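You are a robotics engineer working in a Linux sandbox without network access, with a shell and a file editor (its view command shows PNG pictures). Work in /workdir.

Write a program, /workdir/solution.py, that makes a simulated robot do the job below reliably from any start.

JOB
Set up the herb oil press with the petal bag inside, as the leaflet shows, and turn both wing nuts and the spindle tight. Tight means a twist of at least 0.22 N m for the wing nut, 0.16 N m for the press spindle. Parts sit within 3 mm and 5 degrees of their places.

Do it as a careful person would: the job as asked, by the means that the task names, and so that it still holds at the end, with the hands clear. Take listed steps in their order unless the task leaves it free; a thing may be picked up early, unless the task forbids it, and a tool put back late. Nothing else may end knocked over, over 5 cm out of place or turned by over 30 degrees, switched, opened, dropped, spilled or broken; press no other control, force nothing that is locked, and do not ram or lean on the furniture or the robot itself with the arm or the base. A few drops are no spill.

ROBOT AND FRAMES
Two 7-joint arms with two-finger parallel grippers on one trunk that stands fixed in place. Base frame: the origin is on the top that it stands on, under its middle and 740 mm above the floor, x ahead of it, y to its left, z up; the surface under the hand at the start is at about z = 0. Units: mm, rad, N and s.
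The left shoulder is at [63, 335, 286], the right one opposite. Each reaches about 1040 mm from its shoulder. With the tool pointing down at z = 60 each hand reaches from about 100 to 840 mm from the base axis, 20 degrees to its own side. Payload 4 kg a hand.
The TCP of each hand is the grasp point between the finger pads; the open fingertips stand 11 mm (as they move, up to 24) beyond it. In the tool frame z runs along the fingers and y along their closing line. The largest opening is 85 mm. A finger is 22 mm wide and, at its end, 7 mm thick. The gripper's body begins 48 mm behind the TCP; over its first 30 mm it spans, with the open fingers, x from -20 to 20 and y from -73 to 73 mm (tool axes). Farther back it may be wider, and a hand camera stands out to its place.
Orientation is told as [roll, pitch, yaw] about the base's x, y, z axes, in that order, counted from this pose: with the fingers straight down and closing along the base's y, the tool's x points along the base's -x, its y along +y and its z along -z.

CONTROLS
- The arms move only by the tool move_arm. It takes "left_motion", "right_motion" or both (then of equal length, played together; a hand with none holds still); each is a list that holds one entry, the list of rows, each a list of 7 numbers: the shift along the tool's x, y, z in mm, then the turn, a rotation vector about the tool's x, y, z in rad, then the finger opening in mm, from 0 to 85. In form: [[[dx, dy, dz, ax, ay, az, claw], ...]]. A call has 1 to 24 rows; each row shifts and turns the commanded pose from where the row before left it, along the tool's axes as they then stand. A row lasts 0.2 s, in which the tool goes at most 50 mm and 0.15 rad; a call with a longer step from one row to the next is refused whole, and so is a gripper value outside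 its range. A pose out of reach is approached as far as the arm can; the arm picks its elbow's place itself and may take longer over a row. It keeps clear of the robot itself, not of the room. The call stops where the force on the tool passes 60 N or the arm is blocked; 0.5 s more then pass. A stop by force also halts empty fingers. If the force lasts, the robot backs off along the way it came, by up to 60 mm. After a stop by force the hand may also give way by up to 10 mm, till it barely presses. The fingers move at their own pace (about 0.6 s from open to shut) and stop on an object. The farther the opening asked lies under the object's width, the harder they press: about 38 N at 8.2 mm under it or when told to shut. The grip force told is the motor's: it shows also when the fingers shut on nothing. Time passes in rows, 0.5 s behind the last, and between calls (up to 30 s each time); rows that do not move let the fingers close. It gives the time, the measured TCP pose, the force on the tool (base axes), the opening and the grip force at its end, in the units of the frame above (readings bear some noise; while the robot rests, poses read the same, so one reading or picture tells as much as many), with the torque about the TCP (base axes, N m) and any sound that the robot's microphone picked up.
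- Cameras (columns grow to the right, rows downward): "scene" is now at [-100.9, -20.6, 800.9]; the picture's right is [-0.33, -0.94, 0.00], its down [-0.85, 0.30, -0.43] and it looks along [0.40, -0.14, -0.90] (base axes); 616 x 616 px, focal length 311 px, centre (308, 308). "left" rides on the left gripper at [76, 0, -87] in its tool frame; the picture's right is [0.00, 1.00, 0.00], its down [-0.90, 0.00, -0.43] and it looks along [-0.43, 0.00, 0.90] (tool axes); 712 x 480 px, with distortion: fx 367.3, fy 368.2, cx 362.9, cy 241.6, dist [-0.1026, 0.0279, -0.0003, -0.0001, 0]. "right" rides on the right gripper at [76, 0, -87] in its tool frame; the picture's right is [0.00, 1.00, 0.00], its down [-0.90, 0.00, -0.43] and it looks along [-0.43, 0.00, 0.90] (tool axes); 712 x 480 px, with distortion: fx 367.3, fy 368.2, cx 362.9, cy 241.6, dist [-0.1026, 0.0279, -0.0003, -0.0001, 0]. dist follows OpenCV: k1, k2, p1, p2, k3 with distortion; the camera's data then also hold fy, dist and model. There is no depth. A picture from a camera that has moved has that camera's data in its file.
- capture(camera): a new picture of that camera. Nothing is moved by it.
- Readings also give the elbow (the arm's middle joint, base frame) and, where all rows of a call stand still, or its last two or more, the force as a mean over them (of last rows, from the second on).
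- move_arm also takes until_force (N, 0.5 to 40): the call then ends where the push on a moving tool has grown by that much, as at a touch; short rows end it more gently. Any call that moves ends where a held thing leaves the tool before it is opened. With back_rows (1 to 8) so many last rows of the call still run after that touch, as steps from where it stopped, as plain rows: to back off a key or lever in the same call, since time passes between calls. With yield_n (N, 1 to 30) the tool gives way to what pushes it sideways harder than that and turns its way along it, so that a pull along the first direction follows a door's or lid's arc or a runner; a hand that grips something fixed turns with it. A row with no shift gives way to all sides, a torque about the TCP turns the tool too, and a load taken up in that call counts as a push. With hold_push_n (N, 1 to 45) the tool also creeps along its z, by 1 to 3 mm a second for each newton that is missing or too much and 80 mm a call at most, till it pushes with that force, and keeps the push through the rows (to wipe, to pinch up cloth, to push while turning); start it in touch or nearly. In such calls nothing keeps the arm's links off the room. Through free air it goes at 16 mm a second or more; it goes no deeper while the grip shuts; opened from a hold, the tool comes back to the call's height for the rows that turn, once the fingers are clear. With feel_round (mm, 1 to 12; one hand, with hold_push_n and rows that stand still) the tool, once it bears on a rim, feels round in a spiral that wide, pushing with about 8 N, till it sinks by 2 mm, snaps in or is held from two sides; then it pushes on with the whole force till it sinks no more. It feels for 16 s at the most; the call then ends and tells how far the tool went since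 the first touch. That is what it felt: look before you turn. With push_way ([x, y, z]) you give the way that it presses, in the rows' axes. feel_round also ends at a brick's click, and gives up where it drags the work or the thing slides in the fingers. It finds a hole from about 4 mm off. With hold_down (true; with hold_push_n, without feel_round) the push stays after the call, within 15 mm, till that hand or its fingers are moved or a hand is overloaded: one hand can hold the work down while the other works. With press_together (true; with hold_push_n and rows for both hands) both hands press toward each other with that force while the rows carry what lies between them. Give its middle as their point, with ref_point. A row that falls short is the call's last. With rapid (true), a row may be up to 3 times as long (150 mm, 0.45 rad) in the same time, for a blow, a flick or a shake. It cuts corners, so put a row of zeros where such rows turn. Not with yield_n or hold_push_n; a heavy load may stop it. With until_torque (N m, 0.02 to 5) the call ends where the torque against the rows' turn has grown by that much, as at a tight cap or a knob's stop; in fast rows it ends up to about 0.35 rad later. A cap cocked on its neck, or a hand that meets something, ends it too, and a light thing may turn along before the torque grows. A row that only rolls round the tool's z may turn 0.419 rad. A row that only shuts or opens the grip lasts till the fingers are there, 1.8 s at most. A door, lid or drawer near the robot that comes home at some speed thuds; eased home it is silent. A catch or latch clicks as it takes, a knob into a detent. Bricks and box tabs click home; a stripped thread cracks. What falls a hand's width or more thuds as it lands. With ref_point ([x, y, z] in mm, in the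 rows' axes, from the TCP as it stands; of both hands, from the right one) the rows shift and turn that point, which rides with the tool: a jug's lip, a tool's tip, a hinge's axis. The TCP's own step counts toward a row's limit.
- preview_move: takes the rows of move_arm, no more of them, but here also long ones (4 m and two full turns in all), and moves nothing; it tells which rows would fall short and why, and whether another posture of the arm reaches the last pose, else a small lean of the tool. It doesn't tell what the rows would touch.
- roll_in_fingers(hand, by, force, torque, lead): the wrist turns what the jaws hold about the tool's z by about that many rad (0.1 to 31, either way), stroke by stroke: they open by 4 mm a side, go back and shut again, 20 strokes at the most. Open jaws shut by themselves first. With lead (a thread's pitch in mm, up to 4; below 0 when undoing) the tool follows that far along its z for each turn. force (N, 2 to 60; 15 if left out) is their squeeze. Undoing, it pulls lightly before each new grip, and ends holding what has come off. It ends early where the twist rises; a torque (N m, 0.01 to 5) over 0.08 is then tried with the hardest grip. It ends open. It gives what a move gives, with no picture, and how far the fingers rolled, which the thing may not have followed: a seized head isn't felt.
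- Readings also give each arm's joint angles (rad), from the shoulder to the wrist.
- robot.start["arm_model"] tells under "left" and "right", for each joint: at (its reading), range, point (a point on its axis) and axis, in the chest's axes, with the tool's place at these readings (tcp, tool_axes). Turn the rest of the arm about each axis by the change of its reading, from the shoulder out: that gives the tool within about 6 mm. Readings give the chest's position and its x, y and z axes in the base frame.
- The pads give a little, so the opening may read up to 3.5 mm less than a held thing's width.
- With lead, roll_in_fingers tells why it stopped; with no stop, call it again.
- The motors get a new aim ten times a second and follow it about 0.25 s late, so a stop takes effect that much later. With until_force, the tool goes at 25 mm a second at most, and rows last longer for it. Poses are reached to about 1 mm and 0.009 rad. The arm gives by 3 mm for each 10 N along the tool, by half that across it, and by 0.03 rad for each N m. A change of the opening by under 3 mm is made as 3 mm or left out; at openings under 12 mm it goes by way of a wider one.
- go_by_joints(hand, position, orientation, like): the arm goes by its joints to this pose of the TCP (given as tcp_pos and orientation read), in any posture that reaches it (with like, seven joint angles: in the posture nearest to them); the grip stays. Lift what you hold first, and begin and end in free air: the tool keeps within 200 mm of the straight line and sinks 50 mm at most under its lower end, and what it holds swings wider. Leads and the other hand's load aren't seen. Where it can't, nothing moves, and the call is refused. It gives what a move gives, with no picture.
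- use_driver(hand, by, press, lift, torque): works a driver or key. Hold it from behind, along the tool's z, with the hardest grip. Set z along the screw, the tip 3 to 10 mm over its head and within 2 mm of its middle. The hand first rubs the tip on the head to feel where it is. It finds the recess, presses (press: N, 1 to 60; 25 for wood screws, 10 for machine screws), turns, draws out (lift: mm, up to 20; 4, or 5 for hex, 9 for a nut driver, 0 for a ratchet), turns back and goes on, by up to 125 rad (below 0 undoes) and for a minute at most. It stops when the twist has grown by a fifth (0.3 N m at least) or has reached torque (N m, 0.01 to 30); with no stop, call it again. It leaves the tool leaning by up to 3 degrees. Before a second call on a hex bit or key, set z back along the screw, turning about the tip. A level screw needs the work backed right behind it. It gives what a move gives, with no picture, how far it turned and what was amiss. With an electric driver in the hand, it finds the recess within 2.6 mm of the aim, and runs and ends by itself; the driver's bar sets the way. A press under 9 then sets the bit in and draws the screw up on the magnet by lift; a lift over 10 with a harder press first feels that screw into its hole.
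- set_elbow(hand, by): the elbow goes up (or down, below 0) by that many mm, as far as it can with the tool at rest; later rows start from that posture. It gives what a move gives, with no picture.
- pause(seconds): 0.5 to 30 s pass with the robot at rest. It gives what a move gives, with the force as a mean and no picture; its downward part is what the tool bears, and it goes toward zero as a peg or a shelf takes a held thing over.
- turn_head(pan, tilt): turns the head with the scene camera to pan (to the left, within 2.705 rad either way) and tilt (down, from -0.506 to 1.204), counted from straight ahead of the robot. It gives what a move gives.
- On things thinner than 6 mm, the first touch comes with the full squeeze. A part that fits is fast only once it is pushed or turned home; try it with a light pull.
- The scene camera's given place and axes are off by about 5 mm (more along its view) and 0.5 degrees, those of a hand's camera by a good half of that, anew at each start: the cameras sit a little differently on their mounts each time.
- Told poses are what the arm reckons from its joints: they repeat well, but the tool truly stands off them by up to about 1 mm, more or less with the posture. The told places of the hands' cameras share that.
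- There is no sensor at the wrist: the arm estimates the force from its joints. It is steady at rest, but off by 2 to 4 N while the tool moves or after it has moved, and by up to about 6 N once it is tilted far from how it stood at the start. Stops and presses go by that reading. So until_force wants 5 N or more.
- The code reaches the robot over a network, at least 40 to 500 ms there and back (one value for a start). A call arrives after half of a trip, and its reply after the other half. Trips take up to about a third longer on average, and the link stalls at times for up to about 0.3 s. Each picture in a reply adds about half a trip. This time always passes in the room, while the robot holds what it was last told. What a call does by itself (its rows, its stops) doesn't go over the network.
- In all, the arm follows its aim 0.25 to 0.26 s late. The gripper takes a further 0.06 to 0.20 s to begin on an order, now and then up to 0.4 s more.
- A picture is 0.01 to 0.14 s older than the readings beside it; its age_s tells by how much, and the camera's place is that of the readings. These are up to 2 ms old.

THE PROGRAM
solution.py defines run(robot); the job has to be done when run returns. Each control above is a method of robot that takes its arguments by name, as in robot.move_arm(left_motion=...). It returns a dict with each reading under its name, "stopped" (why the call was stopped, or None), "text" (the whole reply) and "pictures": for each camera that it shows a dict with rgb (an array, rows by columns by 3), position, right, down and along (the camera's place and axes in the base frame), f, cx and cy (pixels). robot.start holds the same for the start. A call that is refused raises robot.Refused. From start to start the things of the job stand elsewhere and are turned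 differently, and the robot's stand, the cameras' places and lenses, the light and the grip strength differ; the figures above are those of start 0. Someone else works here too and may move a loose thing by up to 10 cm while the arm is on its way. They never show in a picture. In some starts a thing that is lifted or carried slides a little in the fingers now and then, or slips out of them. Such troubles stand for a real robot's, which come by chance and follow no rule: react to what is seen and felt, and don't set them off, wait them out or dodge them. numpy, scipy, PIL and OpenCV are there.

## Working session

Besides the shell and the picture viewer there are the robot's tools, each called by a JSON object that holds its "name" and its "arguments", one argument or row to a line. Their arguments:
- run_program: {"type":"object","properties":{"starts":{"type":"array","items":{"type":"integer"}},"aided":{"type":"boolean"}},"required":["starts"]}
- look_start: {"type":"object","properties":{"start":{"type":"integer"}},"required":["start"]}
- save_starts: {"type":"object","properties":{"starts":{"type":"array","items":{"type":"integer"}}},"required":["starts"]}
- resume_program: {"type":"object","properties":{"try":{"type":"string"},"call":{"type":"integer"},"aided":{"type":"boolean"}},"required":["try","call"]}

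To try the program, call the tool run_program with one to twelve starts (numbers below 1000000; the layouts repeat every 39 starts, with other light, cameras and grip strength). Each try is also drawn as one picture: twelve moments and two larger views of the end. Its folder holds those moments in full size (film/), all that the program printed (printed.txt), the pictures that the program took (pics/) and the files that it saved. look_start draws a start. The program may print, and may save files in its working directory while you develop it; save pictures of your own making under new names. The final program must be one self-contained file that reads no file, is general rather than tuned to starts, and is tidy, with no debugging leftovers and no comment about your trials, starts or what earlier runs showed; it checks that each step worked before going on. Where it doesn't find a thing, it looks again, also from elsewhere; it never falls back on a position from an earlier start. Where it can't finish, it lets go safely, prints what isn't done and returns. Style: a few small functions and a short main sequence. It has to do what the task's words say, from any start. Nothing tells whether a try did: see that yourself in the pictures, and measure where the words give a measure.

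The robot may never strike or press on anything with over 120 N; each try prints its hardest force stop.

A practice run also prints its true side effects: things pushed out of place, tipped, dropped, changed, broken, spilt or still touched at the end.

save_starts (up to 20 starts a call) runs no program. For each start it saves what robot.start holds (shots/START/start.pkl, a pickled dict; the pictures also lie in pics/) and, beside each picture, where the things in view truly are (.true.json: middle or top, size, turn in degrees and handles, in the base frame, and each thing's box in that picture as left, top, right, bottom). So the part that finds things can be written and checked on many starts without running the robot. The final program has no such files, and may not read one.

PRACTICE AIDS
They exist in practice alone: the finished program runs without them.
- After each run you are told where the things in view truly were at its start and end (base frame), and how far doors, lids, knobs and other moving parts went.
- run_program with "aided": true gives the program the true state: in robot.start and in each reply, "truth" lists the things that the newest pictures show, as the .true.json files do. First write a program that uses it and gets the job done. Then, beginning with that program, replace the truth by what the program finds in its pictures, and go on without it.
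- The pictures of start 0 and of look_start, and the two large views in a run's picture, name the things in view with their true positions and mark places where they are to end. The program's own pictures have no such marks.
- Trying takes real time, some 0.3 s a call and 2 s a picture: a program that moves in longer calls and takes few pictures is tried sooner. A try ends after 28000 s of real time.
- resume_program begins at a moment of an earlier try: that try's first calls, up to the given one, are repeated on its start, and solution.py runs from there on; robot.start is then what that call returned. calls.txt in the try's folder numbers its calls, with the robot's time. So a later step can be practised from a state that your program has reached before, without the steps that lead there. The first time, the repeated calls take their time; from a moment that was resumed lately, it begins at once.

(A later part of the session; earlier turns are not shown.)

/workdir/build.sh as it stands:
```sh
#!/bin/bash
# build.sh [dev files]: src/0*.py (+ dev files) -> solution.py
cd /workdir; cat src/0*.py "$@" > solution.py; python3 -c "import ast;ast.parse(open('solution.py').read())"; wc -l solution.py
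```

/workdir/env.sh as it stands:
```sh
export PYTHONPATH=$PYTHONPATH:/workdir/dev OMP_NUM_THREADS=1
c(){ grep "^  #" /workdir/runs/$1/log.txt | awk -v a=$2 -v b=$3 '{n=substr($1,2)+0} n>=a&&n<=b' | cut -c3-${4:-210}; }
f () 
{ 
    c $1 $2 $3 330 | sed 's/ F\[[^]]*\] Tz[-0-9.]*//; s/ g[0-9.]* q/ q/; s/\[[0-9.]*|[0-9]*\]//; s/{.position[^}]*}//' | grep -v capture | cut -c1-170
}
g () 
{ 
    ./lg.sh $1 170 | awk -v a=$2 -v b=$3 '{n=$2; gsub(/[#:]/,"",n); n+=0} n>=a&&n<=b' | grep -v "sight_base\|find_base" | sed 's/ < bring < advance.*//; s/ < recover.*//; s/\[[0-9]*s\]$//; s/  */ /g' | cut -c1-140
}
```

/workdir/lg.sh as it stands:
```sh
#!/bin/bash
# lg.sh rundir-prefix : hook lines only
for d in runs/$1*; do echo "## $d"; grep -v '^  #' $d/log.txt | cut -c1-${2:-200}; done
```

{"name": "run_program", "arguments": {
  "starts": [7010,5005,7011,7012,7013,7014,7015,7016],
  "aided": true
}}

```text
start 7010: the program ran to its end; ended at 382 s after 231 calls; force stops 0; side effects: none; picture: runs/050_start7010/film.png
truly, at the start (base frame, mm): press base middle [238.0, -148.0, 70.0], turned -90.0 degrees; drip dish middle [180.0, 98.0, 22.0], turned -98.0 degrees; perforated cylinder middle [380.0, 166.0, 41.0], turned 81.0 degrees; petal bag middle [306.0, 44.0, 27.0], turned 100.0 degrees; wooden piston middle [306.0, 212.0, 32.0], turned 4.0 degrees; crossbar middle [273.0, -508.0, 24.0], turned 0.0 degrees; spacer sleeve middle [198.0, -353.0, 34.0], turned -90.0 degrees; spacer sleeve middle [391.0, -315.0, 34.0], turned -147.0 degrees; wing nut middle [327.0, -449.0, 18.0], turned -102.0 degrees; wing nut middle [388.0, -457.0, 18.0], turned -104.0 degrees; press spindle middle [320.0, -364.0, 25.0], turned 30.0 degrees; press leaflet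 middle [528.0, -148.0, 133.0], turned -90.0 degrees; dish board middle [245.0, 129.0, 5.0], turned -98.0 degrees; screw board middle [273.0, -428.0, 19.0], turned -90.0 degrees
truly, at the end (base frame, mm): press base middle [238.0, -148.0, 70.0], turned -90.0 degrees; drip dish middle [239.0, -148.0, 25.0], turned -56.0 degrees; perforated cylinder middle [239.0, -147.0, 48.0], turned 18.0 degrees; wooden piston middle [238.0, -147.0, 81.0], turned -36.0 degrees; crossbar middle [273.0, -508.0, 24.0], turned 0.0 degrees; spacer sleeve middle [198.0, -353.0, 34.0], turned -90.0 degrees; spacer sleeve middle [391.0, -315.0, 34.0], turned -147.0 degrees; wing nut middle [327.0, -449.0, 18.0], turned -102.0 degrees; wing nut middle [388.0, -457.0, 18.0], turned -104.0 degrees; press spindle middle [320.0, -364.0, 25.0], turned 30.0 degrees; desk fan plug middle [636.0, 560.0, 290.0], turned -90.0 degrees; desk fan cord middle [371.0, 603.0, 171.0]; press leaflet middle [528.0, -148.0, 133.0], turned -90.0 degrees
The press is set up; both wing nuts and the spindle are tight.

start 5005: the program ran to its end; ended at 434 s after 244 calls; force stops 0; side effects: none; picture: runs/050_start5005/film.png
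truly, at the start (base frame, mm): press base middle [238.0, -148.0, 70.0], turned -90.0 degrees; drip dish middle [180.0, 112.0, 22.0], turned -98.0 degrees; perforated cylinder middle [203.0, 210.0, 41.0], turned -98.0 degrees; petal bag middle [289.0, 36.0, 27.0], turned -173.0 degrees; wooden piston middle [393.0, 133.0, 29.0], turned 126.0 degrees; crossbar middle [273.0, -508.0, 24.0], turned 0.0 degrees; spacer sleeve middle [198.0, -353.0, 34.0], turned -90.0 degrees; spacer sleeve middle [322.0, -400.0, 34.0], turned 62.0 degrees; wing nut middle [305.0, -313.0, 18.0], turned 16.0 degrees; wing nut middle [314.0, -438.0, 18.0], turned -7.0 degrees; press spindle middle [397.0, -430.0, 25.0], turned -112.0 degrees; press leaflet middle [523.0, -139.0, 133.0], turned -90.0 degrees; screw board middle [273.0, -428.0, 19.0], turned -90.0 degrees; dish board middle [245.0, 144.0, 5.0], turned -98.0 degrees
truly, at the end (base frame, mm): press base middle [238.0, -148.0, 70.0], turned -90.0 degrees; drip dish middle [237.0, -147.0, 25.0], turned -53.0 degrees; perforated cylinder middle [237.0, -148.0, 48.0], turned -115.0 degrees; wooden piston middle [238.0, -148.0, 81.0], turned 68.0 degrees; crossbar middle [273.0, -508.0, 24.0], turned 0.0 degrees; spacer sleeve middle [198.0, -353.0, 34.0], turned -90.0 degrees; spacer sleeve middle [322.0, -400.0, 34.0], turned 62.0 degrees; wing nut middle [305.0, -313.0, 18.0], turned 16.0 degrees; wing nut middle [314.0, -438.0, 18.0], turned -7.0 degrees; press spindle middle [397.0, -430.0, 25.0], turned -112.0 degrees; desk fan plug middle [636.0, 560.0, 290.0], turned -90.0 degrees; desk fan cord middle [371.0, 603.0, 171.0]; press leaflet middle [523.0, -139.0, 133.0], turned -90.0 degrees
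The press is set up; both wing nuts and the spindle are tight.

start 7011: the program ran to its end; ended at 500 s after 256 calls; force stops 0; side effects: none; picture: runs/050_start7011/film.png
truly, at the start (base frame, mm): press base middle [255.0, -152.0, 70.0], turned -4.0 degrees; drip dish middle [200.0, 90.0, 22.0], turned -89.0 degrees; perforated cylinder middle [208.0, 190.0, 41.0], turned -89.0 degrees; petal bag middle [351.0, 56.0, 27.0], turned 152.0 degrees; wooden piston middle [331.0, 266.0, 29.0], turned 153.0 degrees; crossbar middle [331.0, -545.0, 20.0], turned -125.0 degrees; spacer sleeve middle [198.0, -353.0, 34.0], turned -90.0 degrees; spacer sleeve middle [303.0, -279.0, 9.0], turned 1.0 degrees; wing nut middle [371.0, -322.0, 18.0], turned -106.0 degrees; press spindle middle [321.0, -404.0, 25.0], turned -138.0 degrees; press leaflet middle [530.0, -166.0, 133.0], turned -89.0 degrees; screw board middle [273.0, -428.0, 19.0], turned -90.0 degrees; dish board middle [259.0, 131.0, 5.0], turned -89.0 degrees
truly, at the end (base frame, mm): press base middle [255.0, -152.0, 70.0], turned -4.0 degrees; drip dish middle [256.0, -153.0, 25.0], turned -122.0 degrees; perforated cylinder middle [256.0, -153.0, 48.0], turned -64.0 degrees; wooden piston middle [256.0, -153.0, 81.0], turned 29.0 degrees; crossbar middle [331.0, -545.0, 20.0], turned -125.0 degrees; spacer sleeve middle [198.0, -353.0, 34.0], turned -90.0 degrees; spacer sleeve middle [303.0, -279.0, 9.0], turned 1.0 degrees; wing nut middle [188.0, -428.0, 21.0], turned 0.0 degrees; wing nut middle [371.0, -322.0, 18.0], turned -106.0 degrees; press spindle middle [321.0, -404.0, 25.0], turned -138.0 degrees; desk fan plug middle [636.0, 560.0, 290.0], turned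 -90.0 degrees; desk fan cord middle [371.0, 603.0, 171.0]; press leaflet middle [530.0, -166.0, 133.0], turned -89.0 degrees
The press is set up; both wing nuts and the spindle are tight.

start 7012: the program ran to its end; ended at 365 s after 207 calls; force stops 0; side effects: none; picture: runs/050_start7012/film.png
truly, at the start (base frame, mm): press base middle [238.0, -148.0, 70.0], turned -90.0 degrees; drip dish middle [183.0, 90.0, 22.0], turned -89.0 degrees; perforated cylinder middle [285.0, 185.0, 41.0], turned 82.0 degrees; petal bag middle [348.0, 71.0, 27.0], turned 16.0 degrees; wooden piston middle [368.0, 145.0, 32.0], turned -74.0 degrees; crossbar middle [319.0, -545.0, 23.0], turned -24.0 degrees; spacer sleeve middle [362.0, -327.0, 34.0], turned -92.0 degrees; spacer sleeve middle [401.0, -350.0, 34.0], turned -80.0 degrees; wing nut middle [193.0, -431.0, 21.0], turned -1.0 degrees; wing nut middle [307.0, -330.0, 18.0], turned 145.0 degrees; press spindle middle [420.0, -405.0, 21.0], turned 13.0 degrees; press leaflet middle [528.0, -148.0, 133.0], turned -90.0 degrees; screw board middle [278.0, -432.0, 19.0], turned -91.0 degrees
truly, at the end (base frame, mm): press base middle [238.0, -148.0, 70.0], turned -90.0 degrees; drip dish middle [239.0, -148.0, 25.0], turned -44.0 degrees; perforated cylinder middle [238.0, -148.0, 48.0], turned 48.0 degrees; petal bag middle [238.0, -147.0, 40.0], turned -14.0 degrees; wooden piston middle [239.0, -149.0, 81.0], turned -87.0 degrees; crossbar middle [319.0, -545.0, 23.0], turned -24.0 degrees; spacer sleeve middle [362.0, -327.0, 34.0], turned -92.0 degrees; spacer sleeve middle [401.0, -350.0, 34.0], turned -80.0 degrees; wing nut middle [193.0, -431.0, 21.0], turned -1.0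 degrees; wing nut middle [307.0, -330.0, 18.0], turned 145.0 degrees; press spindle middle [420.0, -405.0, 21.0], turned 13.0 degrees; desk fan plug middle [636.0, 560.0, 290.0], turned -90.0 degrees; desk fan cord middle [371.0, 603.0, 171.0]; press leaflet middle [528.0, -148.0, 133.0], turned -90.0 degrees
The press is set up; both wing nuts and the spindle are tight.

start 7013: the program ran to its end; ended at 410 s after 212 calls; force stops 0; side effects: none; picture: runs/050_start7013/film.png
truly, at the start (base frame, mm): press base middle [238.0, -148.0, 70.0], turned -90.0 degrees; drip dish middle [186.0, 83.0, 22.0], turned -92.0 degrees; perforated cylinder middle [200.0, 182.0, 41.0], turned -92.0 degrees; petal bag middle [291.0, 32.0, 27.0], turned 31.0 degrees; wooden piston middle [379.0, 116.0, 32.0], turned -16.0 degrees; crossbar middle [273.0, -508.0, 24.0], turned 0.0 degrees; spacer sleeve middle [371.0, -458.0, 34.0], turned -85.0 degrees; spacer sleeve middle [319.0, -369.0, 34.0], turned -141.0 degrees; wing nut middle [188.0, -428.0, 21.0], turned 0.0 degrees; wing nut middle [286.0, -561.0, 9.0], turned 137.0 degrees; press spindle middle [295.0, -268.0, 16.0], turned 112.0 degrees; press leaflet middle [526.0, -152.0, 133.0], turned -91.0 degrees; dish board middle [247.0, 120.0, 5.0], turned -92.0 degrees; screw board middle [273.0, -428.0, 19.0], turned -90.0 degrees
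truly, at the end (base frame, mm): press base middle [238.0, -148.0, 70.0], turned -90.0 degrees; drip dish middle [239.0, -148.0, 25.0], turned -75.0 degrees; perforated cylinder middle [238.0, -148.0, 48.0], turned -32.0 degrees; wooden piston middle [238.0, -149.0, 81.0], turned -33.0 degrees; crossbar middle [273.0, -508.0, 24.0], turned 0.0 degrees; spacer sleeve middle [371.0, -458.0, 34.0], turned -85.0 degrees; spacer sleeve middle [319.0, -369.0, 34.0], turned -141.0 degrees; wing nut middle [188.0, -428.0, 21.0], turned 0.0 degrees; wing nut middle [286.0, -561.0, 9.0], turned 137.0 degrees; press spindle middle [295.0, -268.0, 16.0], turned 112.0 degrees; desk fan plug middle [636.0, 560.0, 290.0], turned -90.0 degrees; desk fan cord middle [371.0, 603.0, 171.0]; press leaflet middle [526.0, -152.0, 133.0], turned -91.0 degrees
The press is set up; both wing nuts and the spindle are tight.

start 7014: the program ran to its end; ended at 402 s after 238 calls; force stops 0; side effects: none; picture: runs/050_start7014/film.png
truly, at the start (base frame, mm): press base middle [238.0, -148.0, 70.0], turned -90.0 degrees; drip dish middle [193.0, 112.0, 22.0], turned -97.0 degrees; perforated cylinder middle [215.0, 210.0, 41.0], turned -97.0 degrees; petal bag middle [319.0, 56.0, 27.0], turned -86.0 degrees; wooden piston middle [353.0, 193.0, 32.0], turned 41.0 degrees; crossbar middle [273.0, -508.0, 24.0], turned 0.0 degrees; spacer sleeve middle [368.0, -311.0, 34.0], turned 93.0 degrees; spacer sleeve middle [309.0, -453.0, 34.0], turned 168.0 degrees; wing nut middle [304.0, -297.0, 9.0], turned -82.0 degrees; wing nut middle [388.0, -359.0, 18.0], turned 153.0 degrees; press spindle middle [406.0, -451.0, 20.0], turned 171.0 degrees; press leaflet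 middle [527.0, -88.0, 133.0], turned -91.0 degrees; screw board middle [273.0, -428.0, 19.0], turned -90.0 degrees; dish board middle [257.0, 144.0, 5.0], turned -97.0 degrees
truly, at the end (base frame, mm): press base middle [238.0, -148.0, 70.0], turned -90.0 degrees; drip dish middle [239.0, -148.0, 25.0], turned -53.0 degrees; perforated cylinder middle [238.0, -149.0, 48.0], turned -44.0 degrees; wooden piston middle [238.0, -148.0, 81.0], turned -9.0 degrees; crossbar middle [273.0, -508.0, 24.0], turned 0.0 degrees; spacer sleeve middle [368.0, -311.0, 34.0], turned 93.0 degrees; spacer sleeve middle [309.0, -453.0, 34.0], turned 168.0 degrees; wing nut middle [304.0, -297.0, 9.0], turned -82.0 degrees; wing nut middle [388.0, -359.0, 18.0], turned 153.0 degrees; press spindle middle [406.0, -451.0, 20.0], turned 171.0 degrees; desk fan plug middle [636.0, 560.0, 290.0], turned -90.0 degrees; desk fan cord middle [371.0, 603.0, 171.0]; press leaflet middle [527.0, -88.0, 133.0], turned -91.0 degrees
The press is set up; both wing nuts and the spindle are tight.

start 7015: the program ran to its end; ended at 387 s after 236 calls; force stops 0; side effects: none; picture: runs/050_start7015/film.png
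truly, at the start (base frame, mm): press base middle [238.0, -148.0, 70.0], turned -90.0 degrees; drip dish middle [197.0, 84.0, 22.0], turned -87.0 degrees; perforated cylinder middle [202.0, 184.0, 41.0], turned -87.0 degrees; petal bag middle [306.0, 162.0, 27.0], turned 129.0 degrees; wooden piston middle [370.0, 242.0, 32.0], turned -176.0 degrees; crossbar middle [365.0, -537.0, 20.0], turned -162.0 degrees; spacer sleeve middle [349.0, -331.0, 34.0], turned 166.0 degrees; spacer sleeve middle [387.0, -340.0, 34.0], turned -126.0 degrees; wing nut middle [359.0, -469.0, 18.0], turned 159.0 degrees; press spindle middle [315.0, -392.0, 25.0], turned 161.0 degrees; press leaflet middle [524.0, -137.0, 133.0], turned -89.0 degrees; screw board middle [269.0, -435.0, 19.0], turned -90.0 degrees; dish board middle [255.0, 127.0, 5.0], turned -87.0 degrees
truly, at the end (base frame, mm): press base middle [238.0, -148.0, 70.0], turned -90.0 degrees; drip dish middle [238.0, -148.0, 25.0], turned -69.0 degrees; perforated cylinder middle [238.0, -148.0, 48.0], turned -26.0 degrees; wooden piston middle [238.0, -147.0, 81.0], turned 133.0 degrees; crossbar middle [365.0, -537.0, 20.0], turned -162.0 degrees; spacer sleeve middle [349.0, -331.0, 34.0], turned 166.0 degrees; spacer sleeve middle [387.0, -340.0, 34.0], turned -126.0 degrees; wing nut middle [359.0, -469.0, 18.0], turned 159.0 degrees; press spindle middle [315.0, -392.0, 25.0], turned 161.0 degrees; desk fan plug middle [636.0, 560.0, 290.0], turned -90.0 degrees; desk fan cord middle [371.0, 603.0, 171.0]; press leaflet middle [524.0, -137.0, 133.0], turned -89.0 degrees
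The press is set up; both wing nuts and the spindle are tight.

start 7016: the program ran to its end; ended at 418 s after 257 calls; force stops 0; side effects: none; picture: runs/050_start7016/film.png
truly, at the start (base frame, mm): press base middle [238.0, -98.0, 70.0], turned -90.0 degrees; drip dish middle [212.0, 147.0, 22.0], turned -89.0 degrees; perforated cylinder middle [220.0, 247.0, 41.0], turned -89.0 degrees; petal bag middle [381.0, 134.0, 27.0], turned -176.0 degrees; wooden piston middle [419.0, 226.0, 29.0], turned -116.0 degrees; crossbar middle [273.0, -458.0, 24.0], turned 0.0 degrees; spacer sleeve middle [287.0, -416.0, 34.0], turned 109.0 degrees; spacer sleeve middle [351.0, -265.0, 34.0], turned 160.0 degrees; wing nut middle [188.0, -378.0, 21.0], turned 0.0 degrees; wing nut middle [273.0, -378.0, 21.0], turned 0.0 degrees; press spindle middle [358.0, -338.0, 51.0], turned 180.0 degrees; press leaflet middle [525.0, -98.0, 133.0], turned -91.0 degrees; screw board middle [273.0, -378.0, 19.0], turned -90.0 degrees
truly, at the end (base frame, mm): press base middle [238.0, -98.0, 70.0], turned -90.0 degrees; drip dish middle [239.0, -97.0, 25.0], turned -51.0 degrees; perforated cylinder middle [238.0, -97.0, 48.0], turned -22.0 degrees; wooden piston middle [238.0, -97.0, 81.0], turned -176.0 degrees; crossbar middle [273.0, -458.0, 24.0], turned 0.0 degrees; spacer sleeve middle [287.0, -416.0, 34.0], turned 109.0 degrees; spacer sleeve middle [351.0, -265.0, 34.0], turned 160.0 degrees; wing nut middle [188.0, -378.0, 21.0], turned 0.0 degrees; wing nut middle [273.0, -378.0, 21.0], turned 0.0 degrees; press spindle middle [358.0, -338.0, 51.0], turned 180.0 degrees; desk fan plug middle [636.0, 610.0, 290.0], turned -90.0 degrees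; desk fan cord middle [371.0, 653.0, 171.0]; press leaflet middle [525.0, -98.0, 133.0], turned -91.0 degrees
The press is set up; both wing nuts and the spindle are tight.
```

```bash
cd /workdir && . ./env.sh && ./lg.sh 050 130 | grep "^##\|TROUBLE\|reseat" | sed 's/ < bring.*//' | cut -c1-110; grep -c "leant on" runs/050*/log.txt | paste -sd' '; ./lg.sh 050 130 | grep "^lower" | awk '{print $4}' | sort -n | uniq -c | paste -sd' '
```

```text
## runs/050_start5005
TROUBLE #90: the cylinder is not where it was @ inspect
reseat #144 cylinder real=False fits=2 off=0.5
reseat #190 piston real=False fits=1 off=1.4
reseat #216 piston real=True fits=2 off=2.0
reseat #237 piston real=False fits=3 off=0.4
## runs/050_start7010
reseat #110 cylinder real=False fits=1 off=0.3
reseat #144 cylinder real=False fits=2 off=1.2
reseat #199 piston real=False fits=1 off=0.5
reseat #224 piston real=False fits=2 off=0.5
## runs/050_start7011
TROUBLE #91: the right arm did not get through: it fell short @ follow < travel < go < pick < make_move
reseat #171 cylinder real=False fits=2 off=0.2
reseat #226 piston real=False fits=1 off=1.3
reseat #249 piston real=False fits=2 off=1.3
## runs/050_start7012
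reseat #111 cylinder real=False fits=1 off=0.6
reseat #137 cylinder real=False fits=2 off=1.5
reseat #179 piston real=False fits=1 off=0.1
reseat #200 piston real=False fits=2 off=1.0
## runs/050_start7013
reseat #120 cylinder real=False fits=1 off=0.7
reseat #144 cylinder real=False fits=2 off=0.5
reseat #186 piston real=False fits=1 off=1.2
reseat #205 piston real=False fits=2 off=1.1
## runs/050_start7014
reseat #127 cylinder real=False fits=1 off=1.6
reseat #152 cylinder real=False fits=2 off=1.0
reseat #206 piston real=False fits=1 off=0.5
reseat #231 piston real=False fits=2 off=0.9
## runs/050_start7015
reseat #126 cylinder real=False fits=1 off=0.8
reseat #151 cylinder real=False fits=2 off=0.1
reseat #204 piston real=False fits=1 off=1.4
reseat #228 piston real=False fits=2 off=0.7
## runs/050_start7016
reseat #115 cylinder real=False fits=1 off=0.3
reseat #140 cylinder real=True fits=2 off=1.8
reseat #160 cylinder real=False fits=3 off=0.8
reseat #216 piston real=False fits=1 off=1.3
reseat #249 piston real=False fits=2 off=1.5
runs/050_start5005/log.txt:0 runs/050_start7010/log.txt:0 runs/050_start7011/log.txt:0 runs/050_start7012/log.txt:0 runs/050_start7013/log.txt:0 runs/050_start7014/log.txt:0 runs/050_start7015/log.txt:0 runs/050_start7016/log.txt:0
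     34 4       8 5       6 6
```

```bash
cd /workdir && . ./env.sh && g 050_start7011 72 95; f 050_start7011 80 96 | cut -c1-200
```

```text
pick #73 op 4.8 [200. 90. 68.] err[-0.5 0.9 0.5] t0/0 
check_grasp #75 [ 254. -152. 60.] err[-0. 0.8 0.2] t0/0 sup 0.76 SLID [-0. 0. 0.] [ 0. -0. 0.] 
lower #81 calls 6 off [ 0.4 -0.2 -0.1] F[-0.5 -2.7 2.6] [ 256. -152. 25.] err[-0.4 0.7 0.3] t0/0 
confirm #84 [ 256. -153. 25.] err[ 0.2 -0.4 0.4] t0/0 local [ 0.8 -1. 0. ] 
carry_out #84 ==== dish done t=168.5 real=205 
next_move #84 cylinder fit 6 right w58/74 tilt 0>0 to [ 256. -152. 16.] 
inspect #88 cylinder [207. 190. 41.] err[-0.9 -0.2 0.1] t0/0 moved 0.9 sup 0.74 
next_move #88 cylinder fit 6 right w58/74 tilt 0>0 to [ 256. -152. 16.] 
TROUBLE #91: the right arm did not get through: it fell short @ follow < travel < go < pick < make_move
#80 t164.0 r 1  p[248.3,-194.7,58.2] o[0.0,-0.132,2.934] op0.0/4.8 q[0.5,0.4,-0.0,2.4,-0.2,0.4,-0.5]   
#81 t165.9 r 5 {'until_force': 6} p[249.4,-194.7,49.7] o[0.0,-0.132,2.934] op0.0/4.8 q[0.5,0.5,-0.1,2.4,-0.2,0.3,-0.5] stopped in row 5 (right hand): the force on the too
#82 t167.1 r 1  p[249.3,-194.7,49.6] o[0.0,-0.132,2.934] op14.5/14.8 q[0.5,0.5,-0.1,2.4,-0.2,0.3,-0.5]   
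#83 t168.5 r 3  p[255.9,-195.3,94.7] o[-0.001,-0.131,2.934] op14.5/14.8 q[0.5,0.3,-0.0,2.4,-0.2,0.6,-0.6]   
#85 t177.2 r 14  p[214.0,162.9,120.8] o[-0.325,0.126,-2.775] op85.0/85.1 q[1.0,0.5,-0.2,1.9,-0.1,0.4,-0.8]   
#87 t182.2 r 18  p[202.5,162.7,120.8] o[0.325,0.129,-0.368] op85.0/85.1 q[0.7,0.7,-0.8,1.9,0.8,0.5,0.8]   
#89 t192.6 r set_elbow {'by': 133.54} p[202.2,162.6,120.7] o[0.325,0.131,-0.372] op/85.1 q[1.1,0.5,-0.2,1.9,-0.0,0.4,1.6]   
#90 t198.2 r 24  p[207.9,182.4,433.8] o[-0.075,0.091,-2.224] op74.0/74.4 q[1.3,0.5,0.1,0.8,-0.1,1.7,-0.3]   
#91 t202.7 r 7  p[207.0,186.5,423.8] o[-0.065,0.035,-2.555] op74.0/74.4 q[0.9,0.8,-1.3,0.7,0.8,1.9,-1.1]   
#92 t203.7 l 1  p[464.2,333.5,450.0] o[-0.002,0.0,3.141] op85.0/85.1 q[0.6,0.3,0.9,1.2,-0.2,1.8,0.2]   
#93 t204.7 l 1  p[464.2,333.5,450.0] o[-0.002,0.0,3.141] op85.0/85.1 q[0.6,0.3,0.9,1.2,-0.2,1.8,0.2]   
#94 t205.9 r 1  p[207.2,186.4,423.8] o[-0.065,0.037,-2.553] op82.4/82.5 q[0.9,0.8,-1.3,0.7,0.8,1.9,-1.1]   
#95 t206.9 r 1  p[207.2,186.4,423.8] o[-0.065,0.037,-2.553] op82.4/82.5 q[0.9,0.8,-1.3,0.7,0.8,1.9,-1.1]   
#96 t208.0 r set_elbow {'by': 135.58} p[207.2,186.4,423.8] o[-0.065,0.037,-2.553] op/82.5 q[0.9,0.8,-1.3,0.7,0.8,1.9,-1.1]   
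```

```bash
cd /workdir && . ./env.sh && ./build.sh dev/hooks.py && cp -r src src_v18
```

```text
2026 solution.py
```

{"name": "run_program", "arguments": {
  "starts": [7020,7021,7022,7023,7024,7025,7026,7027,7028,7029,7030,7031],
  "aided": true
}}

```text
start 7020: the program ran to its end; ended at 1258 s after 639 calls; force stops 0; side effects: none; picture: runs/051_start7020/film.png
truly, at the start (base frame, mm): press base middle [238.0, -148.0, 70.0], turned -90.0 degrees; drip dish middle [197.0, 63.0, 22.0], turned -84.0 degrees; perforated cylinder middle [364.0, 199.0, 41.0], turned 157.0 degrees; petal bag middle [303.0, 25.0, 27.0], turned -8.0 degrees; wooden piston middle [383.0, 110.0, 32.0], turned -11.0 degrees; crossbar middle [336.0, -549.0, 22.0], turned 23.0 degrees; spacer sleeve middle [195.0, -375.0, 34.0], turned -93.0 degrees; spacer sleeve middle [277.0, -459.0, 34.0], turned 50.0 degrees; wing nut middle [335.0, -354.0, 18.0], turned 34.0 degrees; press spindle middle [378.0, -450.0, 25.0], turned -95.0 degrees; press leaflet middle [528.0, -148.0, 133.0], turned -90.0 degrees; screw board middle [267.0, -453.0, 19.0], turned -93.0 degrees; dish board middle [252.0, 109.0, 5.0], turned -84.0 degrees
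truly, at the end (base frame, mm): press base middle [238.0, -148.0, 70.0], turned -90.0 degrees; drip dish middle [238.0, -148.0, 25.0], turned -71.0 degrees; perforated cylinder middle [238.0, -147.0, 48.0], turned 97.0 degrees; wooden piston middle [238.0, -147.0, 81.0], turned -26.0 degrees; crossbar middle [238.0, -148.0, 117.0], turned 90.0 degrees; spacer sleeve middle [238.0, -79.0, 85.0], turned -147.0 degrees; spacer sleeve middle [238.0, -219.0, 85.0], turned 101.0 degrees; wing nut middle [238.0, -218.0, 136.0], turned -96.0 degrees; wing nut middle [238.0, -78.0, 136.0], turned 177.0 degrees; press spindle middle [238.0, -148.0, 147.0], turned -157.0 degrees; desk fan plug middle [636.0, 560.0, 290.0], turned -90.0 degrees; desk fan cord middle [371.0, 603.0, 171.0]; press leaflet middle [528.0, -148.0, 133.0], turned -90.0 degrees
The press is set up; both wing nuts and the spindle are tight.

start 7021: the program ran to its end; ended at 1970 s after 926 calls; force stops 0; side effects: none; picture: runs/051_start7021/film.png
truly, at the start (base frame, mm): press base middle [238.0, 2.0, 70.0], turned -90.0 degrees; drip dish middle [198.0, 254.0, 22.0], turned -92.0 degrees; perforated cylinder middle [371.0, 385.0, 41.0], turned -10.0 degrees; petal bag middle [426.0, 286.0, 23.0], turned -108.0 degrees; wooden piston middle [342.0, 188.0, 32.0], turned 10.0 degrees; crossbar middle [344.0, -394.0, 21.0], turned -23.0 degrees; spacer sleeve middle [311.0, -119.0, 9.0], turned -180.0 degrees; spacer sleeve middle [260.0, -283.0, 34.0], turned 25.0 degrees; wing nut middle [188.0, -278.0, 21.0], turned 0.0 degrees; wing nut middle [290.0, -319.0, 18.0], turned 179.0 degrees; press spindle middle [388.0, -285.0, 20.0], turned -91.0 degrees;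 press leaflet middle [525.0, -1.0, 133.0], turned -89.0 degrees; dish board middle [259.0, 291.0, 5.0], turned -92.0 degrees; screw board middle [273.0, -278.0, 19.0], turned -90.0 degrees
truly, at the end (base frame, mm): press base middle [238.0, 2.0, 70.0], turned -90.0 degrees; drip dish middle [239.0, 2.0, 25.0], turned -50.0 degrees; perforated cylinder middle [238.0, 2.0, 48.0], turned -80.0 degrees; wooden piston middle [239.0, 3.0, 81.0], turned -27.0 degrees; crossbar middle [239.0, 2.0, 117.0], turned 90.0 degrees; spacer sleeve middle [238.0, 72.0, 85.0], turned -144.0 degrees; spacer sleeve middle [237.0, -68.0, 85.0], turned 66.0 degrees; wing nut middle [238.0, -68.0, 136.0], turned -64.0 degrees; wing nut middle [238.0, 72.0, 136.0], turned -35.0 degrees; press spindle middle [239.0, 2.0, 147.0], turned -76.0 degrees; desk fan plug middle [636.0, 710.0, 290.0], turned -90.0 degrees
The press is set up; both wing nuts and the spindle are tight.

start 7022: the program ran to its end; ended at 1192 s after 492 calls; force stops 0; side effects: none; picture: runs/051_start7022/film.png
truly, at the start (base frame, mm): press base middle [238.0, -148.0, 70.0], turned -90.0 degrees; drip dish middle [190.0, 105.0, 22.0], turned -94.0 degrees; perforated cylinder middle [207.0, 203.0, 41.0], turned -94.0 degrees; petal bag middle [403.0, 159.0, 23.0], turned 47.0 degrees; wooden piston middle [367.0, 266.0, 29.0], turned -151.0 degrees; crossbar middle [273.0, -508.0, 24.0], turned 0.0 degrees; spacer sleeve middle [387.0, -513.0, 34.0], turned -85.0 degrees; spacer sleeve middle [398.0, -393.0, 34.0], turned 104.0 degrees; wing nut middle [188.0, -428.0, 21.0], turned 0.0 degrees; wing nut middle [382.0, -451.0, 18.0], turned -30.0 degrees; press spindle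 middle [357.0, -297.0, 21.0], turned 96.0 degrees; press leaflet middle [528.0, -211.0, 133.0], turned -89.0 degrees; dish board middle [253.0, 140.0, 5.0], turned -94.0 degrees; screw board middle [273.0, -428.0, 19.0], turned -90.0 degrees
truly, at the end (base frame, mm): press base middle [238.0, -148.0, 70.0], turned -90.0 degrees; drip dish middle [238.0, -148.0, 25.0], turned -49.0 degrees; perforated cylinder middle [238.0, -147.0, 48.0], turned -35.0 degrees; wooden piston middle [238.0, -148.0, 81.0], turned 78.0 degrees; crossbar middle [238.0, -147.0, 117.0], turned 90.0 degrees; spacer sleeve middle [238.0, -218.0, 85.0], turned -20.0 degrees; spacer sleeve middle [237.0, -78.0, 85.0], turned 169.0 degrees; wing nut middle [238.0, -218.0, 136.0], turned -89.0 degrees; wing nut middle [238.0, -78.0, 136.0], turned 5.0 degrees; press spindle middle [238.0, -147.0, 147.0], turned -40.0 degrees; desk fan plug middle [636.0, 560.0, 290.0], turned -90.0 degrees; press leaflet middle [528.0, -211.0, 133.0], turned -89.0 degrees; desk fan cord middle [371.0, 603.0, 171.0]
The press is set up; both wing nuts and the spindle are tight.

start 7023: the program ran to its end; ended at 2106 s after 1007 calls; force stops 0; side effects: none; picture: runs/051_start7023/film.png
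truly, at the start (base frame, mm): press base middle [238.0, -48.0, 70.0], turned -90.0 degrees; drip dish middle [205.0, 197.0, 22.0], turned -92.0 degrees; perforated cylinder middle [218.0, 297.0, 41.0], turned -92.0 degrees; petal bag middle [332.0, 213.0, 27.0], turned -65.0 degrees; wooden piston middle [343.0, 338.0, 32.0], turned 107.0 degrees; crossbar middle [273.0, -408.0, 24.0], turned 0.0 degrees; spacer sleeve middle [310.0, -263.0, 34.0], turned 118.0 degrees; spacer sleeve middle [339.0, -336.0, 34.0], turned -107.0 degrees; wing nut middle [188.0, -328.0, 21.0], turned 0.0 degrees; wing nut middle [338.0, -454.0, 11.0], turned 173.0 degrees; press spindle middle [420.0, -327.0, 21.0], turned -52.0 degrees; press leaflet middle [533.0, -27.0, 133.0], turned -90.0 degrees; screw board middle [273.0, -328.0, 19.0], turned -90.0 degrees; dish board middle [266.0, 235.0, 5.0], turned -92.0 degrees
truly, at the end (base frame, mm): press base middle [238.0, -48.0, 70.0], turned -90.0 degrees; drip dish middle [238.0, -47.0, 25.0], turned -17.0 degrees; perforated cylinder middle [238.0, -48.0, 48.0], turned -44.0 degrees; wooden piston middle [237.0, -49.0, 81.0], turned 45.0 degrees; crossbar middle [239.0, -48.0, 117.0], turned 90.0 degrees; spacer sleeve middle [238.0, 22.0, 85.0], turned 165.0 degrees; spacer sleeve middle [238.0, -118.0, 85.0], turned -62.0 degrees; wing nut middle [238.0, -118.0, 136.0], turned -79.0 degrees; wing nut middle [238.0, 22.0, 136.0], turned 12.0 degrees; press spindle middle [239.0, -48.0, 147.0], turned 47.0 degrees; desk fan plug middle [636.0, 660.0, 290.0], turned -90.0 degrees
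The press is set up; both wing nuts and the spindle are tight.

start 7024: the program ran to its end; ended at 1338 s after 610 calls; force stops 0; side effects: none; picture: runs/051_start7024/film.png
truly, at the start (base frame, mm): press base middle [238.0, -148.0, 70.0], turned -90.0 degrees; drip dish middle [209.0, 107.0, 22.0], turned -82.0 degrees; perforated cylinder middle [377.0, 260.0, 41.0], turned 104.0 degrees; petal bag middle [350.0, 143.0, 27.0], turned -111.0 degrees; wooden piston middle [296.0, 215.0, 32.0], turned -78.0 degrees; crossbar middle [273.0, -508.0, 24.0], turned 0.0 degrees; spacer sleeve middle [287.0, -580.0, 9.0], turned 0.0 degrees; spacer sleeve middle [451.0, -411.0, 9.0], turned -93.0 degrees; wing nut middle [281.0, -451.0, 18.0], turned 33.0 degrees; press spindle middle [384.0, -371.0, 25.0], turned -104.0 degrees; press leaflet middle [533.0, -165.0, 133.0], turned -89.0 degrees; screw board middle [273.0, -428.0, 19.0], turned -90.0 degrees; dish board middle [263.0, 155.0, 5.0], turned -82.0 degrees
truly, at the end (base frame, mm): press base middle [239.0, -148.0, 70.0], turned -90.0 degrees; drip dish middle [239.0, -149.0, 25.0], turned -38.0 degrees; perforated cylinder middle [238.0, -148.0, 48.0], turned 39.0 degrees; wooden piston middle [239.0, -149.0, 81.0], turned -123.0 degrees; crossbar middle [239.0, -148.0, 117.0], turned 89.0 degrees; spacer sleeve middle [239.0, -218.0, 85.0], turned -121.0 degrees; spacer sleeve middle [239.0, -78.0, 85.0], turned -129.0 degrees; wing nut middle [238.0, -218.0, 136.0], turned -96.0 degrees; wing nut middle [239.0, -78.0, 136.0], turned -138.0 degrees; press spindle middle [239.0, -148.0, 147.0], turned -6.0 degrees; desk fan plug middle [636.0, 560.0, 290.0],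 turned -90.0 degrees; desk fan cord middle [371.0, 603.0, 171.0]; press leaflet middle [533.0, -165.0, 133.0], turned -89.0 degrees
The press is set up; both wing nuts and the spindle are tight.

start 7025: the program ran to its end; ended at 1261 s after 535 calls; force stops 0; side effects: none; picture: runs/051_start7025/film.png
truly, at the start (base frame, mm): press base middle [238.0, -148.0, 70.0], turned -90.0 degrees; drip dish middle [189.0, 99.0, 22.0], turned -88.0 degrees; perforated cylinder middle [195.0, 199.0, 41.0], turned -88.0 degrees; petal bag middle [325.0, 176.0, 27.0], turned -84.0 degrees; wooden piston middle [339.0, 251.0, 32.0], turned 149.0 degrees; crossbar middle [392.0, -443.0, 16.0], turned 89.0 degrees; spacer sleeve middle [197.0, -346.0, 34.0], turned -92.0 degrees; spacer sleeve middle [308.0, -402.0, 34.0], turned -127.0 degrees; wing nut middle [322.0, -548.0, 18.0], turned -27.0 degrees; wing nut middle [332.0, -454.0, 18.0], turned -23.0 degrees; press spindle middle [295.0, -279.0, 20.0], turned 130.0 degrees; press leaflet middle [521.0, -44.0, 133.0], turned -90.0 degrees; screw board middle [269.0, -424.0, 19.0], turned -92.0 degrees; dish board middle [247.0, 141.0, 5.0], turned -88.0 degrees
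truly, at the end (base frame, mm): press base middle [238.0, -148.0, 70.0], turned -90.0 degrees; drip dish middle [238.0, -149.0, 25.0], turned -56.0 degrees; perforated cylinder middle [238.0, -149.0, 48.0], turned -24.0 degrees; wooden piston middle [238.0, -149.0, 81.0], turned 89.0 degrees; crossbar middle [238.0, -148.0, 117.0], turned 90.0 degrees; spacer sleeve middle [238.0, -79.0, 85.0], turned -140.0 degrees; spacer sleeve middle [238.0, -218.0, 85.0], turned -87.0 degrees; wing nut middle [238.0, -78.0, 136.0], turned -134.0 degrees; wing nut middle [238.0, -218.0, 136.0], turned -155.0 degrees; press spindle middle [238.0, -148.0, 147.0], turned -166.0 degrees; desk fan plug middle [636.0, 560.0, 290.0], turned -90.0 degrees; desk fan cord middle [371.0, 603.0, 171.0]
The press is set up; both wing nuts and the spindle are tight.

start 7026: the program ran to its end; ended at 1354 s after 679 calls; force stops 0; side effects: none; picture: runs/051_start7026/film.png
truly, at the start (base frame, mm): press base middle [238.0, -148.0, 70.0], turned -90.0 degrees; drip dish middle [191.0, 113.0, 22.0], turned -100.0 degrees; perforated cylinder middle [219.0, 210.0, 41.0], turned -100.0 degrees; petal bag middle [307.0, 82.0, 27.0], turned -100.0 degrees; wooden piston middle [383.0, 226.0, 32.0], turned -123.0 degrees; crossbar middle [273.0, -508.0, 24.0], turned 0.0 degrees; spacer sleeve middle [356.0, -452.0, 34.0], turned -35.0 degrees; spacer sleeve middle [273.0, -353.0, 34.0], turned -90.0 degrees; wing nut middle [266.0, -457.0, 18.0], turned 46.0 degrees; wing nut middle [418.0, -456.0, 9.0], turned -8.0 degrees; press spindle middle [420.0, -386.0, 21.0], turned 77.0 degrees; press leaflet middle [526.0, -53.0, 133.0], turned -89.0 degrees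; dish board middle [257.0, 142.0, 5.0], turned -100.0 degrees; screw board middle [273.0, -428.0, 19.0], turned -90.0 degrees
truly, at the end (base frame, mm): press base middle [237.0, -148.0, 70.0], turned -90.0 degrees; drip dish middle [236.0, -148.0, 25.0], turned -56.0 degrees; perforated cylinder middle [237.0, -149.0, 48.0], turned -41.0 degrees; wooden piston middle [237.0, -149.0, 81.0], turned 180.0 degrees; crossbar middle [238.0, -149.0, 117.0], turned 90.0 degrees; spacer sleeve middle [237.0, -218.0, 85.0], turned 15.0 degrees; spacer sleeve middle [237.0, -78.0, 85.0], turned -35.0 degrees; wing nut middle [237.0, -218.0, 136.0], turned 11.0 degrees; wing nut middle [237.0, -78.0, 136.0], turned 121.0 degrees; press spindle middle [238.0, -149.0, 147.0], turned -1.0 degrees; desk fan plug middle [636.0, 560.0, 290.0], turned -90.0 degrees; desk fan cord middle [371.0, 603.0, 171.0]
The press is set up; both wing nuts and the spindle are tight.

start 7027: the program ran to its end; ended at 1318 s after 671 calls; force stops 0; side effects: none; picture: runs/051_start7027/film.png
truly, at the start (base frame, mm): press base middle [238.0, -48.0, 70.0], turned -90.0 degrees; drip dish middle [212.0, 199.0, 22.0], turned -87.0 degrees; perforated cylinder middle [218.0, 299.0, 41.0], turned -87.0 degrees; petal bag middle [392.0, 306.0, 27.0], turned -173.0 degrees; wooden piston middle [375.0, 116.0, 30.0], turned -31.0 degrees; crossbar middle [273.0, -408.0, 24.0], turned 0.0 degrees; spacer sleeve middle [370.0, -219.0, 34.0], turned -112.0 degrees; spacer sleeve middle [386.0, -364.0, 34.0], turned -167.0 degrees; wing nut middle [397.0, -330.0, 18.0], turned 1.0 degrees; wing nut middle [397.0, -265.0, 18.0], turned -36.0 degrees; press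 spindle middle [322.0, -230.0, 25.0], turned -17.0 degrees; press leaflet middle [528.0, -48.0, 133.0], turned -90.0 degrees; screw board middle [273.0, -328.0, 19.0], turned -90.0 degrees; dish board middle [271.0, 241.0, 5.0], turned -87.0 degrees
truly, at the end (base frame, mm): press base middle [238.0, -48.0, 70.0], turned -90.0 degrees; drip dish middle [239.0, -48.0, 25.0], turned -86.0 degrees; perforated cylinder middle [238.0, -48.0, 48.0], turned -43.0 degrees; wooden piston middle [238.0, -47.0, 81.0], turned -45.0 degrees; crossbar middle [238.0, -49.0, 117.0], turned 90.0 degrees; spacer sleeve middle [238.0, 22.0, 85.0], turned -61.0 degrees; spacer sleeve middle [238.0, -118.0, 85.0], turned -112.0 degrees; wing nut middle [238.0, -118.0, 136.0], turned -24.0 degrees; wing nut middle [238.0, 22.0, 136.0], turned -28.0 degrees; press spindle middle [238.0, -49.0, 147.0], turned -143.0 degrees; desk fan plug middle [636.0, 660.0, 290.0], turned -90.0 degrees
The press is set up; both wing nuts and the spindle are tight.

start 7028: the program ran to its end; ended at 1998 s after 925 calls; force stops 0; side effects: none; picture: runs/051_start7028/film.png
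truly, at the start (base frame, mm): press base middle [238.0, -148.0, 70.0], turned -90.0 degrees; drip dish middle [184.0, 115.0, 22.0], turned -94.0 degrees; perforated cylinder middle [201.0, 214.0, 41.0], turned -94.0 degrees; petal bag middle [336.0, 86.0, 27.0], turned 123.0 degrees; wooden piston middle [319.0, 258.0, 32.0], turned -24.0 degrees; crossbar middle [273.0, -508.0, 24.0], turned 0.0 degrees; spacer sleeve middle [324.0, -448.0, 34.0], turned -94.0 degrees; spacer sleeve middle [305.0, -577.0, 9.0], turned -2.0 degrees; wing nut middle [253.0, -460.0, 18.0], turned -111.0 degrees; press spindle middle [423.0, -296.0, 24.0], turned -2.0 degrees; press leaflet middle [528.0, -148.0, 133.0], turned -90.0 degrees; screw board middle [273.0, -428.0, 19.0], turned -90.0 degrees; dish board middle [246.0, 150.0, 5.0], turned -94.0 degrees
truly, at the end (base frame, mm): press base middle [238.0, -148.0, 70.0], turned -90.0 degrees; drip dish middle [239.0, -148.0, 25.0], turned -49.0 degrees; perforated cylinder middle [239.0, -148.0, 48.0], turned -35.0 degrees; wooden piston middle [239.0, -148.0, 81.0], turned -80.0 degrees; crossbar middle [238.0, -149.0, 117.0], turned 90.0 degrees; spacer sleeve middle [238.0, -218.0, 85.0], turned -44.0 degrees; spacer sleeve middle [239.0, -78.0, 86.0], turned 128.0 degrees; wing nut middle [238.0, -218.0, 136.0], turned -95.0 degrees; wing nut middle [417.0, -306.0, 11.0], turned 118.0 degrees; press spindle middle [212.0, 112.0, 25.0], turned -5.0 degrees; desk fan plug middle [636.0, 560.0, 290.0], turned -90.0 degrees; desk fan cord middle [371.0, 603.0, 171.0]; press leaflet middle [529.0, -148.0, 133.0], turned -90.0 degrees
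Stopped because the left arm has no clear way. Not done: a wing nut onto a post, tight; the spindle into the crossbar, tight.

start 7029: the program ran to its end; ended at 1262 s after 541 calls; force stops 0; side effects: none; picture: runs/051_start7029/film.png
truly, at the start (base frame, mm): press base middle [238.0, 52.0, 70.0], turned -90.0 degrees; drip dish middle [216.0, 303.0, 22.0], turned -88.0 degrees; perforated cylinder middle [354.0, 367.0, 41.0], turned 85.0 degrees; petal bag middle [305.0, 449.0, 27.0], turned -72.0 degrees; wooden piston middle [416.0, 458.0, 30.0], turned 48.0 degrees; crossbar middle [276.0, -310.0, 24.0], turned 4.0 degrees; spacer sleeve middle [398.0, -277.0, 34.0], turned -135.0 degrees; spacer sleeve middle [315.0, -380.0, 9.0], turned 14.0 degrees; wing nut middle [186.0, -235.0, 21.0], turned 4.0 degrees; wing nut middle [298.0, -262.0, 18.0], turned -158.0 degrees; press spindle middle [349.0, -147.0, 25.0], turned -170.0 degrees; press leaflet middle [528.0, 52.0, 133.0], turned -90.0 degrees; screw board middle [271.0, -230.0, 19.0], turned -86.0 degrees; dish board middle [274.0, 344.0, 5.0], turned -88.0 degrees
truly, at the end (base frame, mm): press base middle [238.0, 52.0, 70.0], turned -90.0 degrees; drip dish middle [237.0, 52.0, 25.0], turned -46.0 degrees; perforated cylinder middle [238.0, 51.0, 48.0], turned 25.0 degrees; wooden piston middle [239.0, 51.0, 81.0], turned -15.0 degrees; crossbar middle [238.0, 53.0, 117.0], turned 90.0 degrees; spacer sleeve middle [238.0, -18.0, 85.0], turned -91.0 degrees; spacer sleeve middle [238.0, 122.0, 85.0], turned -112.0 degrees; wing nut middle [238.0, -18.0, 136.0], turned -48.0 degrees; wing nut middle [238.0, 122.0, 136.0], turned 32.0 degrees; press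 spindle middle [238.0, 53.0, 147.0], turned 153.0 degrees
The press is set up; both wing nuts and the spindle are tight.

start 7030: the program ran to its end; ended at 1292 s after 526 calls; force stops 0; side effects: none; picture: runs/051_start7030/film.png
truly, at the start (base frame, mm): press base middle [238.0, -98.0, 70.0], turned -90.0 degrees; drip dish middle [202.0, 137.0, 22.0], turned -88.0 degrees; perforated cylinder middle [209.0, 237.0, 41.0], turned -88.0 degrees; petal bag middle [332.0, 84.0, 27.0], turned -63.0 degrees; wooden piston middle [410.0, 208.0, 29.0], turned -50.0 degrees; crossbar middle [373.0, -461.0, 19.0], turned -34.0 degrees; spacer sleeve middle [316.0, -268.0, 34.0], turned 38.0 degrees; spacer sleeve middle [270.0, -283.0, 34.0], turned -89.0 degrees; wing nut middle [186.0, -360.0, 21.0], turned 1.0 degrees; wing nut middle [363.0, -266.0, 18.0], turned -122.0 degrees; press spindle middle [378.0, -328.0, 25.0], turned 59.0 degrees; press leaflet middle [528.0, -98.0, 133.0], turned -90.0 degrees; dish board middle [261.0, 178.0, 5.0], turned -88.0 degrees; screw board middle [271.0, -358.0, 19.0], turned -89.0 degrees
truly, at the end (base frame, mm): press base middle [238.0, -99.0, 70.0], turned -90.0 degrees; drip dish middle [238.0, -98.0, 25.0], turned -39.0 degrees; perforated cylinder middle [237.0, -99.0, 48.0], turned -137.0 degrees; wooden piston middle [238.0, -99.0, 81.0], turned -111.0 degrees; crossbar middle [238.0, -98.0, 117.0], turned 90.0 degrees; spacer sleeve middle [238.0, -169.0, 85.0], turned 65.0 degrees; spacer sleeve middle [237.0, -29.0, 85.0], turned -54.0 degrees; wing nut middle [238.0, -169.0, 136.0], turned -85.0 degrees; wing nut middle [237.0, -29.0, 136.0], turned 129.0 degrees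; press spindle middle [238.0, -98.0, 147.0], turned -18.0 degrees; desk fan plug middle [636.0, 610.0, 290.0], turned -90.0 degrees; desk fan cord middle [371.0, 653.0, 171.0]; press leaflet middle [528.0, -98.0, 133.0], turned -90.0 degrees
The press is set up; both wing nuts and the spindle are tight.

start 7031: the program ran to its end; ended at 1637 s after 643 calls; force stops 0; side effects: none; picture: runs/051_start7031/film.png
truly, at the start (base frame, mm): press base middle [238.0, 52.0, 70.0], turned -90.0 degrees; drip dish middle [202.0, 346.0, 22.0], turned -95.0 degrees; perforated cylinder middle [221.0, 445.0, 41.0], turned -95.0 degrees; petal bag middle [325.0, 416.0, 27.0], turned -69.0 degrees; wooden piston middle [337.0, 244.0, 30.0], turned 3.0 degrees; crossbar middle [273.0, -308.0, 24.0], turned 0.0 degrees; spacer sleeve middle [348.0, -381.0, 9.0], turned 0.0 degrees; spacer sleeve middle [395.0, -292.0, 34.0], turned -151.0 degrees; wing nut middle [305.0, -247.0, 18.0], turned -8.0 degrees; wing nut middle [403.0, -158.0, 18.0], turned -105.0 degrees; press spindle middle [394.0, -222.0, 22.0], turned -36.0 degrees; press leaflet middle [528.0, 52.0, 133.0], turned -90.0 degrees; screw board middle [273.0, -228.0, 19.0], turned -90.0 degrees; dish board middle [265.0, 380.0, 5.0], turned -95.0 degrees
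truly, at the end (base frame, mm): press base middle [238.0, 52.0, 70.0], turned -90.0 degrees; drip dish middle [238.0, 51.0, 25.0], turned -81.0 degrees; perforated cylinder middle [238.0, 52.0, 48.0], turned -155.0 degrees; wooden piston middle [238.0, 53.0, 81.0], turned 8.0 degrees; crossbar middle [238.0, 53.0, 117.0], turned 90.0 degrees; spacer sleeve middle [239.0, 122.0, 85.0], turned -71.0 degrees; spacer sleeve middle [238.0, -17.0, 85.0], turned -103.0 degrees; wing nut middle [238.0, 122.0, 136.0], turned -7.0 degrees; wing nut middle [238.0, -18.0, 136.0], turned 127.0 degrees; press spindle middle [238.0, 53.0, 147.0], turned -28.0 degrees
The press is set up; both wing nuts and the spindle are tight.
```

```bash
cd /workdir && . ./env.sh; ./lg.sh 051 130 | grep "^##\|TROUBLE" | sed 's/ < bring.*//; s/did not get through: stopped in row//; s/; the comm.*//' | cut -c1-130; grep -c "leant on" runs/051*/log.txt | cut -d: -f2 | paste -sd' '
```

```text
## runs/051_start7020
TROUBLE #514: the spindle does not go in @ lower < set_down < make_move
## runs/051_start7021
TROUBLE #167: the left arm  3 (left hand): the held thing left the tool
TROUBLE #306: the sleeve does not go in @ lower < set_down < make_move
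TROUBLE #334: the sleeve does not go in @ lower < set_down < put_aside < let_go < recover < carry_out
TROUBLE #757: the spindle does not go in @ lower < put_in < make_move
TROUBLE #835: the spindle has tilted in the fingers @ check_grasp < lower < set_down < put_aside < let_go < recover < carry_out
## runs/051_start7022
## runs/051_start7023
TROUBLE #566: the spindle cannot be grasped @ push_clear
TROUBLE #737: no spindle is to be seen @ look_again < recover < carry_out < _run_code < _run_module_as_main
TROUBLE #820: the spindle cannot be grasped @ push_clear
TROUBLE #887: the fingers did not get the spindle @ pick < make_move
## runs/051_start7024
## runs/051_start7025
## runs/051_start7026
TROUBLE #442: the nut has slipped out of the fingers @ sink < lower < set_down < make_move
## runs/051_start7027
TROUBLE #151: the left arm  5 (left hand): the held thing left the tool
## runs/051_start7028
TROUBLE #329: the sleeve has tilted in the fingers @ check_grasp < lower < put_in < make_move
TROUBLE #506: the nut is not where it was @ inspect
TROUBLE #558: the left arm has no clear way @ travel < go < close_views < inspect
TROUBLE #586: the left arm has no clear way @ travel < go < close_views < inspect
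TROUBLE #617: the left arm has no clear way @ travel < go < close_views < inspect
TROUBLE #645: the left arm has no clear way @ travel < go < close_views < inspect
TROUBLE #709: the left arm has no clear way @ travel < go < push_clear
TROUBLE #742: the left arm has no clear way @ travel < go < push_clear
TROUBLE #777: the left arm has no clear way @ travel < go < push_clear
TROUBLE #813: the left arm has no clear way @ travel < go < push_clear
TROUBLE #847: the left arm has no clear way @ travel < go < push_clear
TROUBLE #883: the left arm has no clear way @ travel < go < push_clear
TROUBLE #919: the left arm has no clear way @ travel < go < push_clear
## runs/051_start7029
TROUBLE #113: the left arm  4 (left hand): the held thing left the tool
## runs/051_start7030
## runs/051_start7031
0 0 0 0 0 0 0 0 0 0 0 0
```

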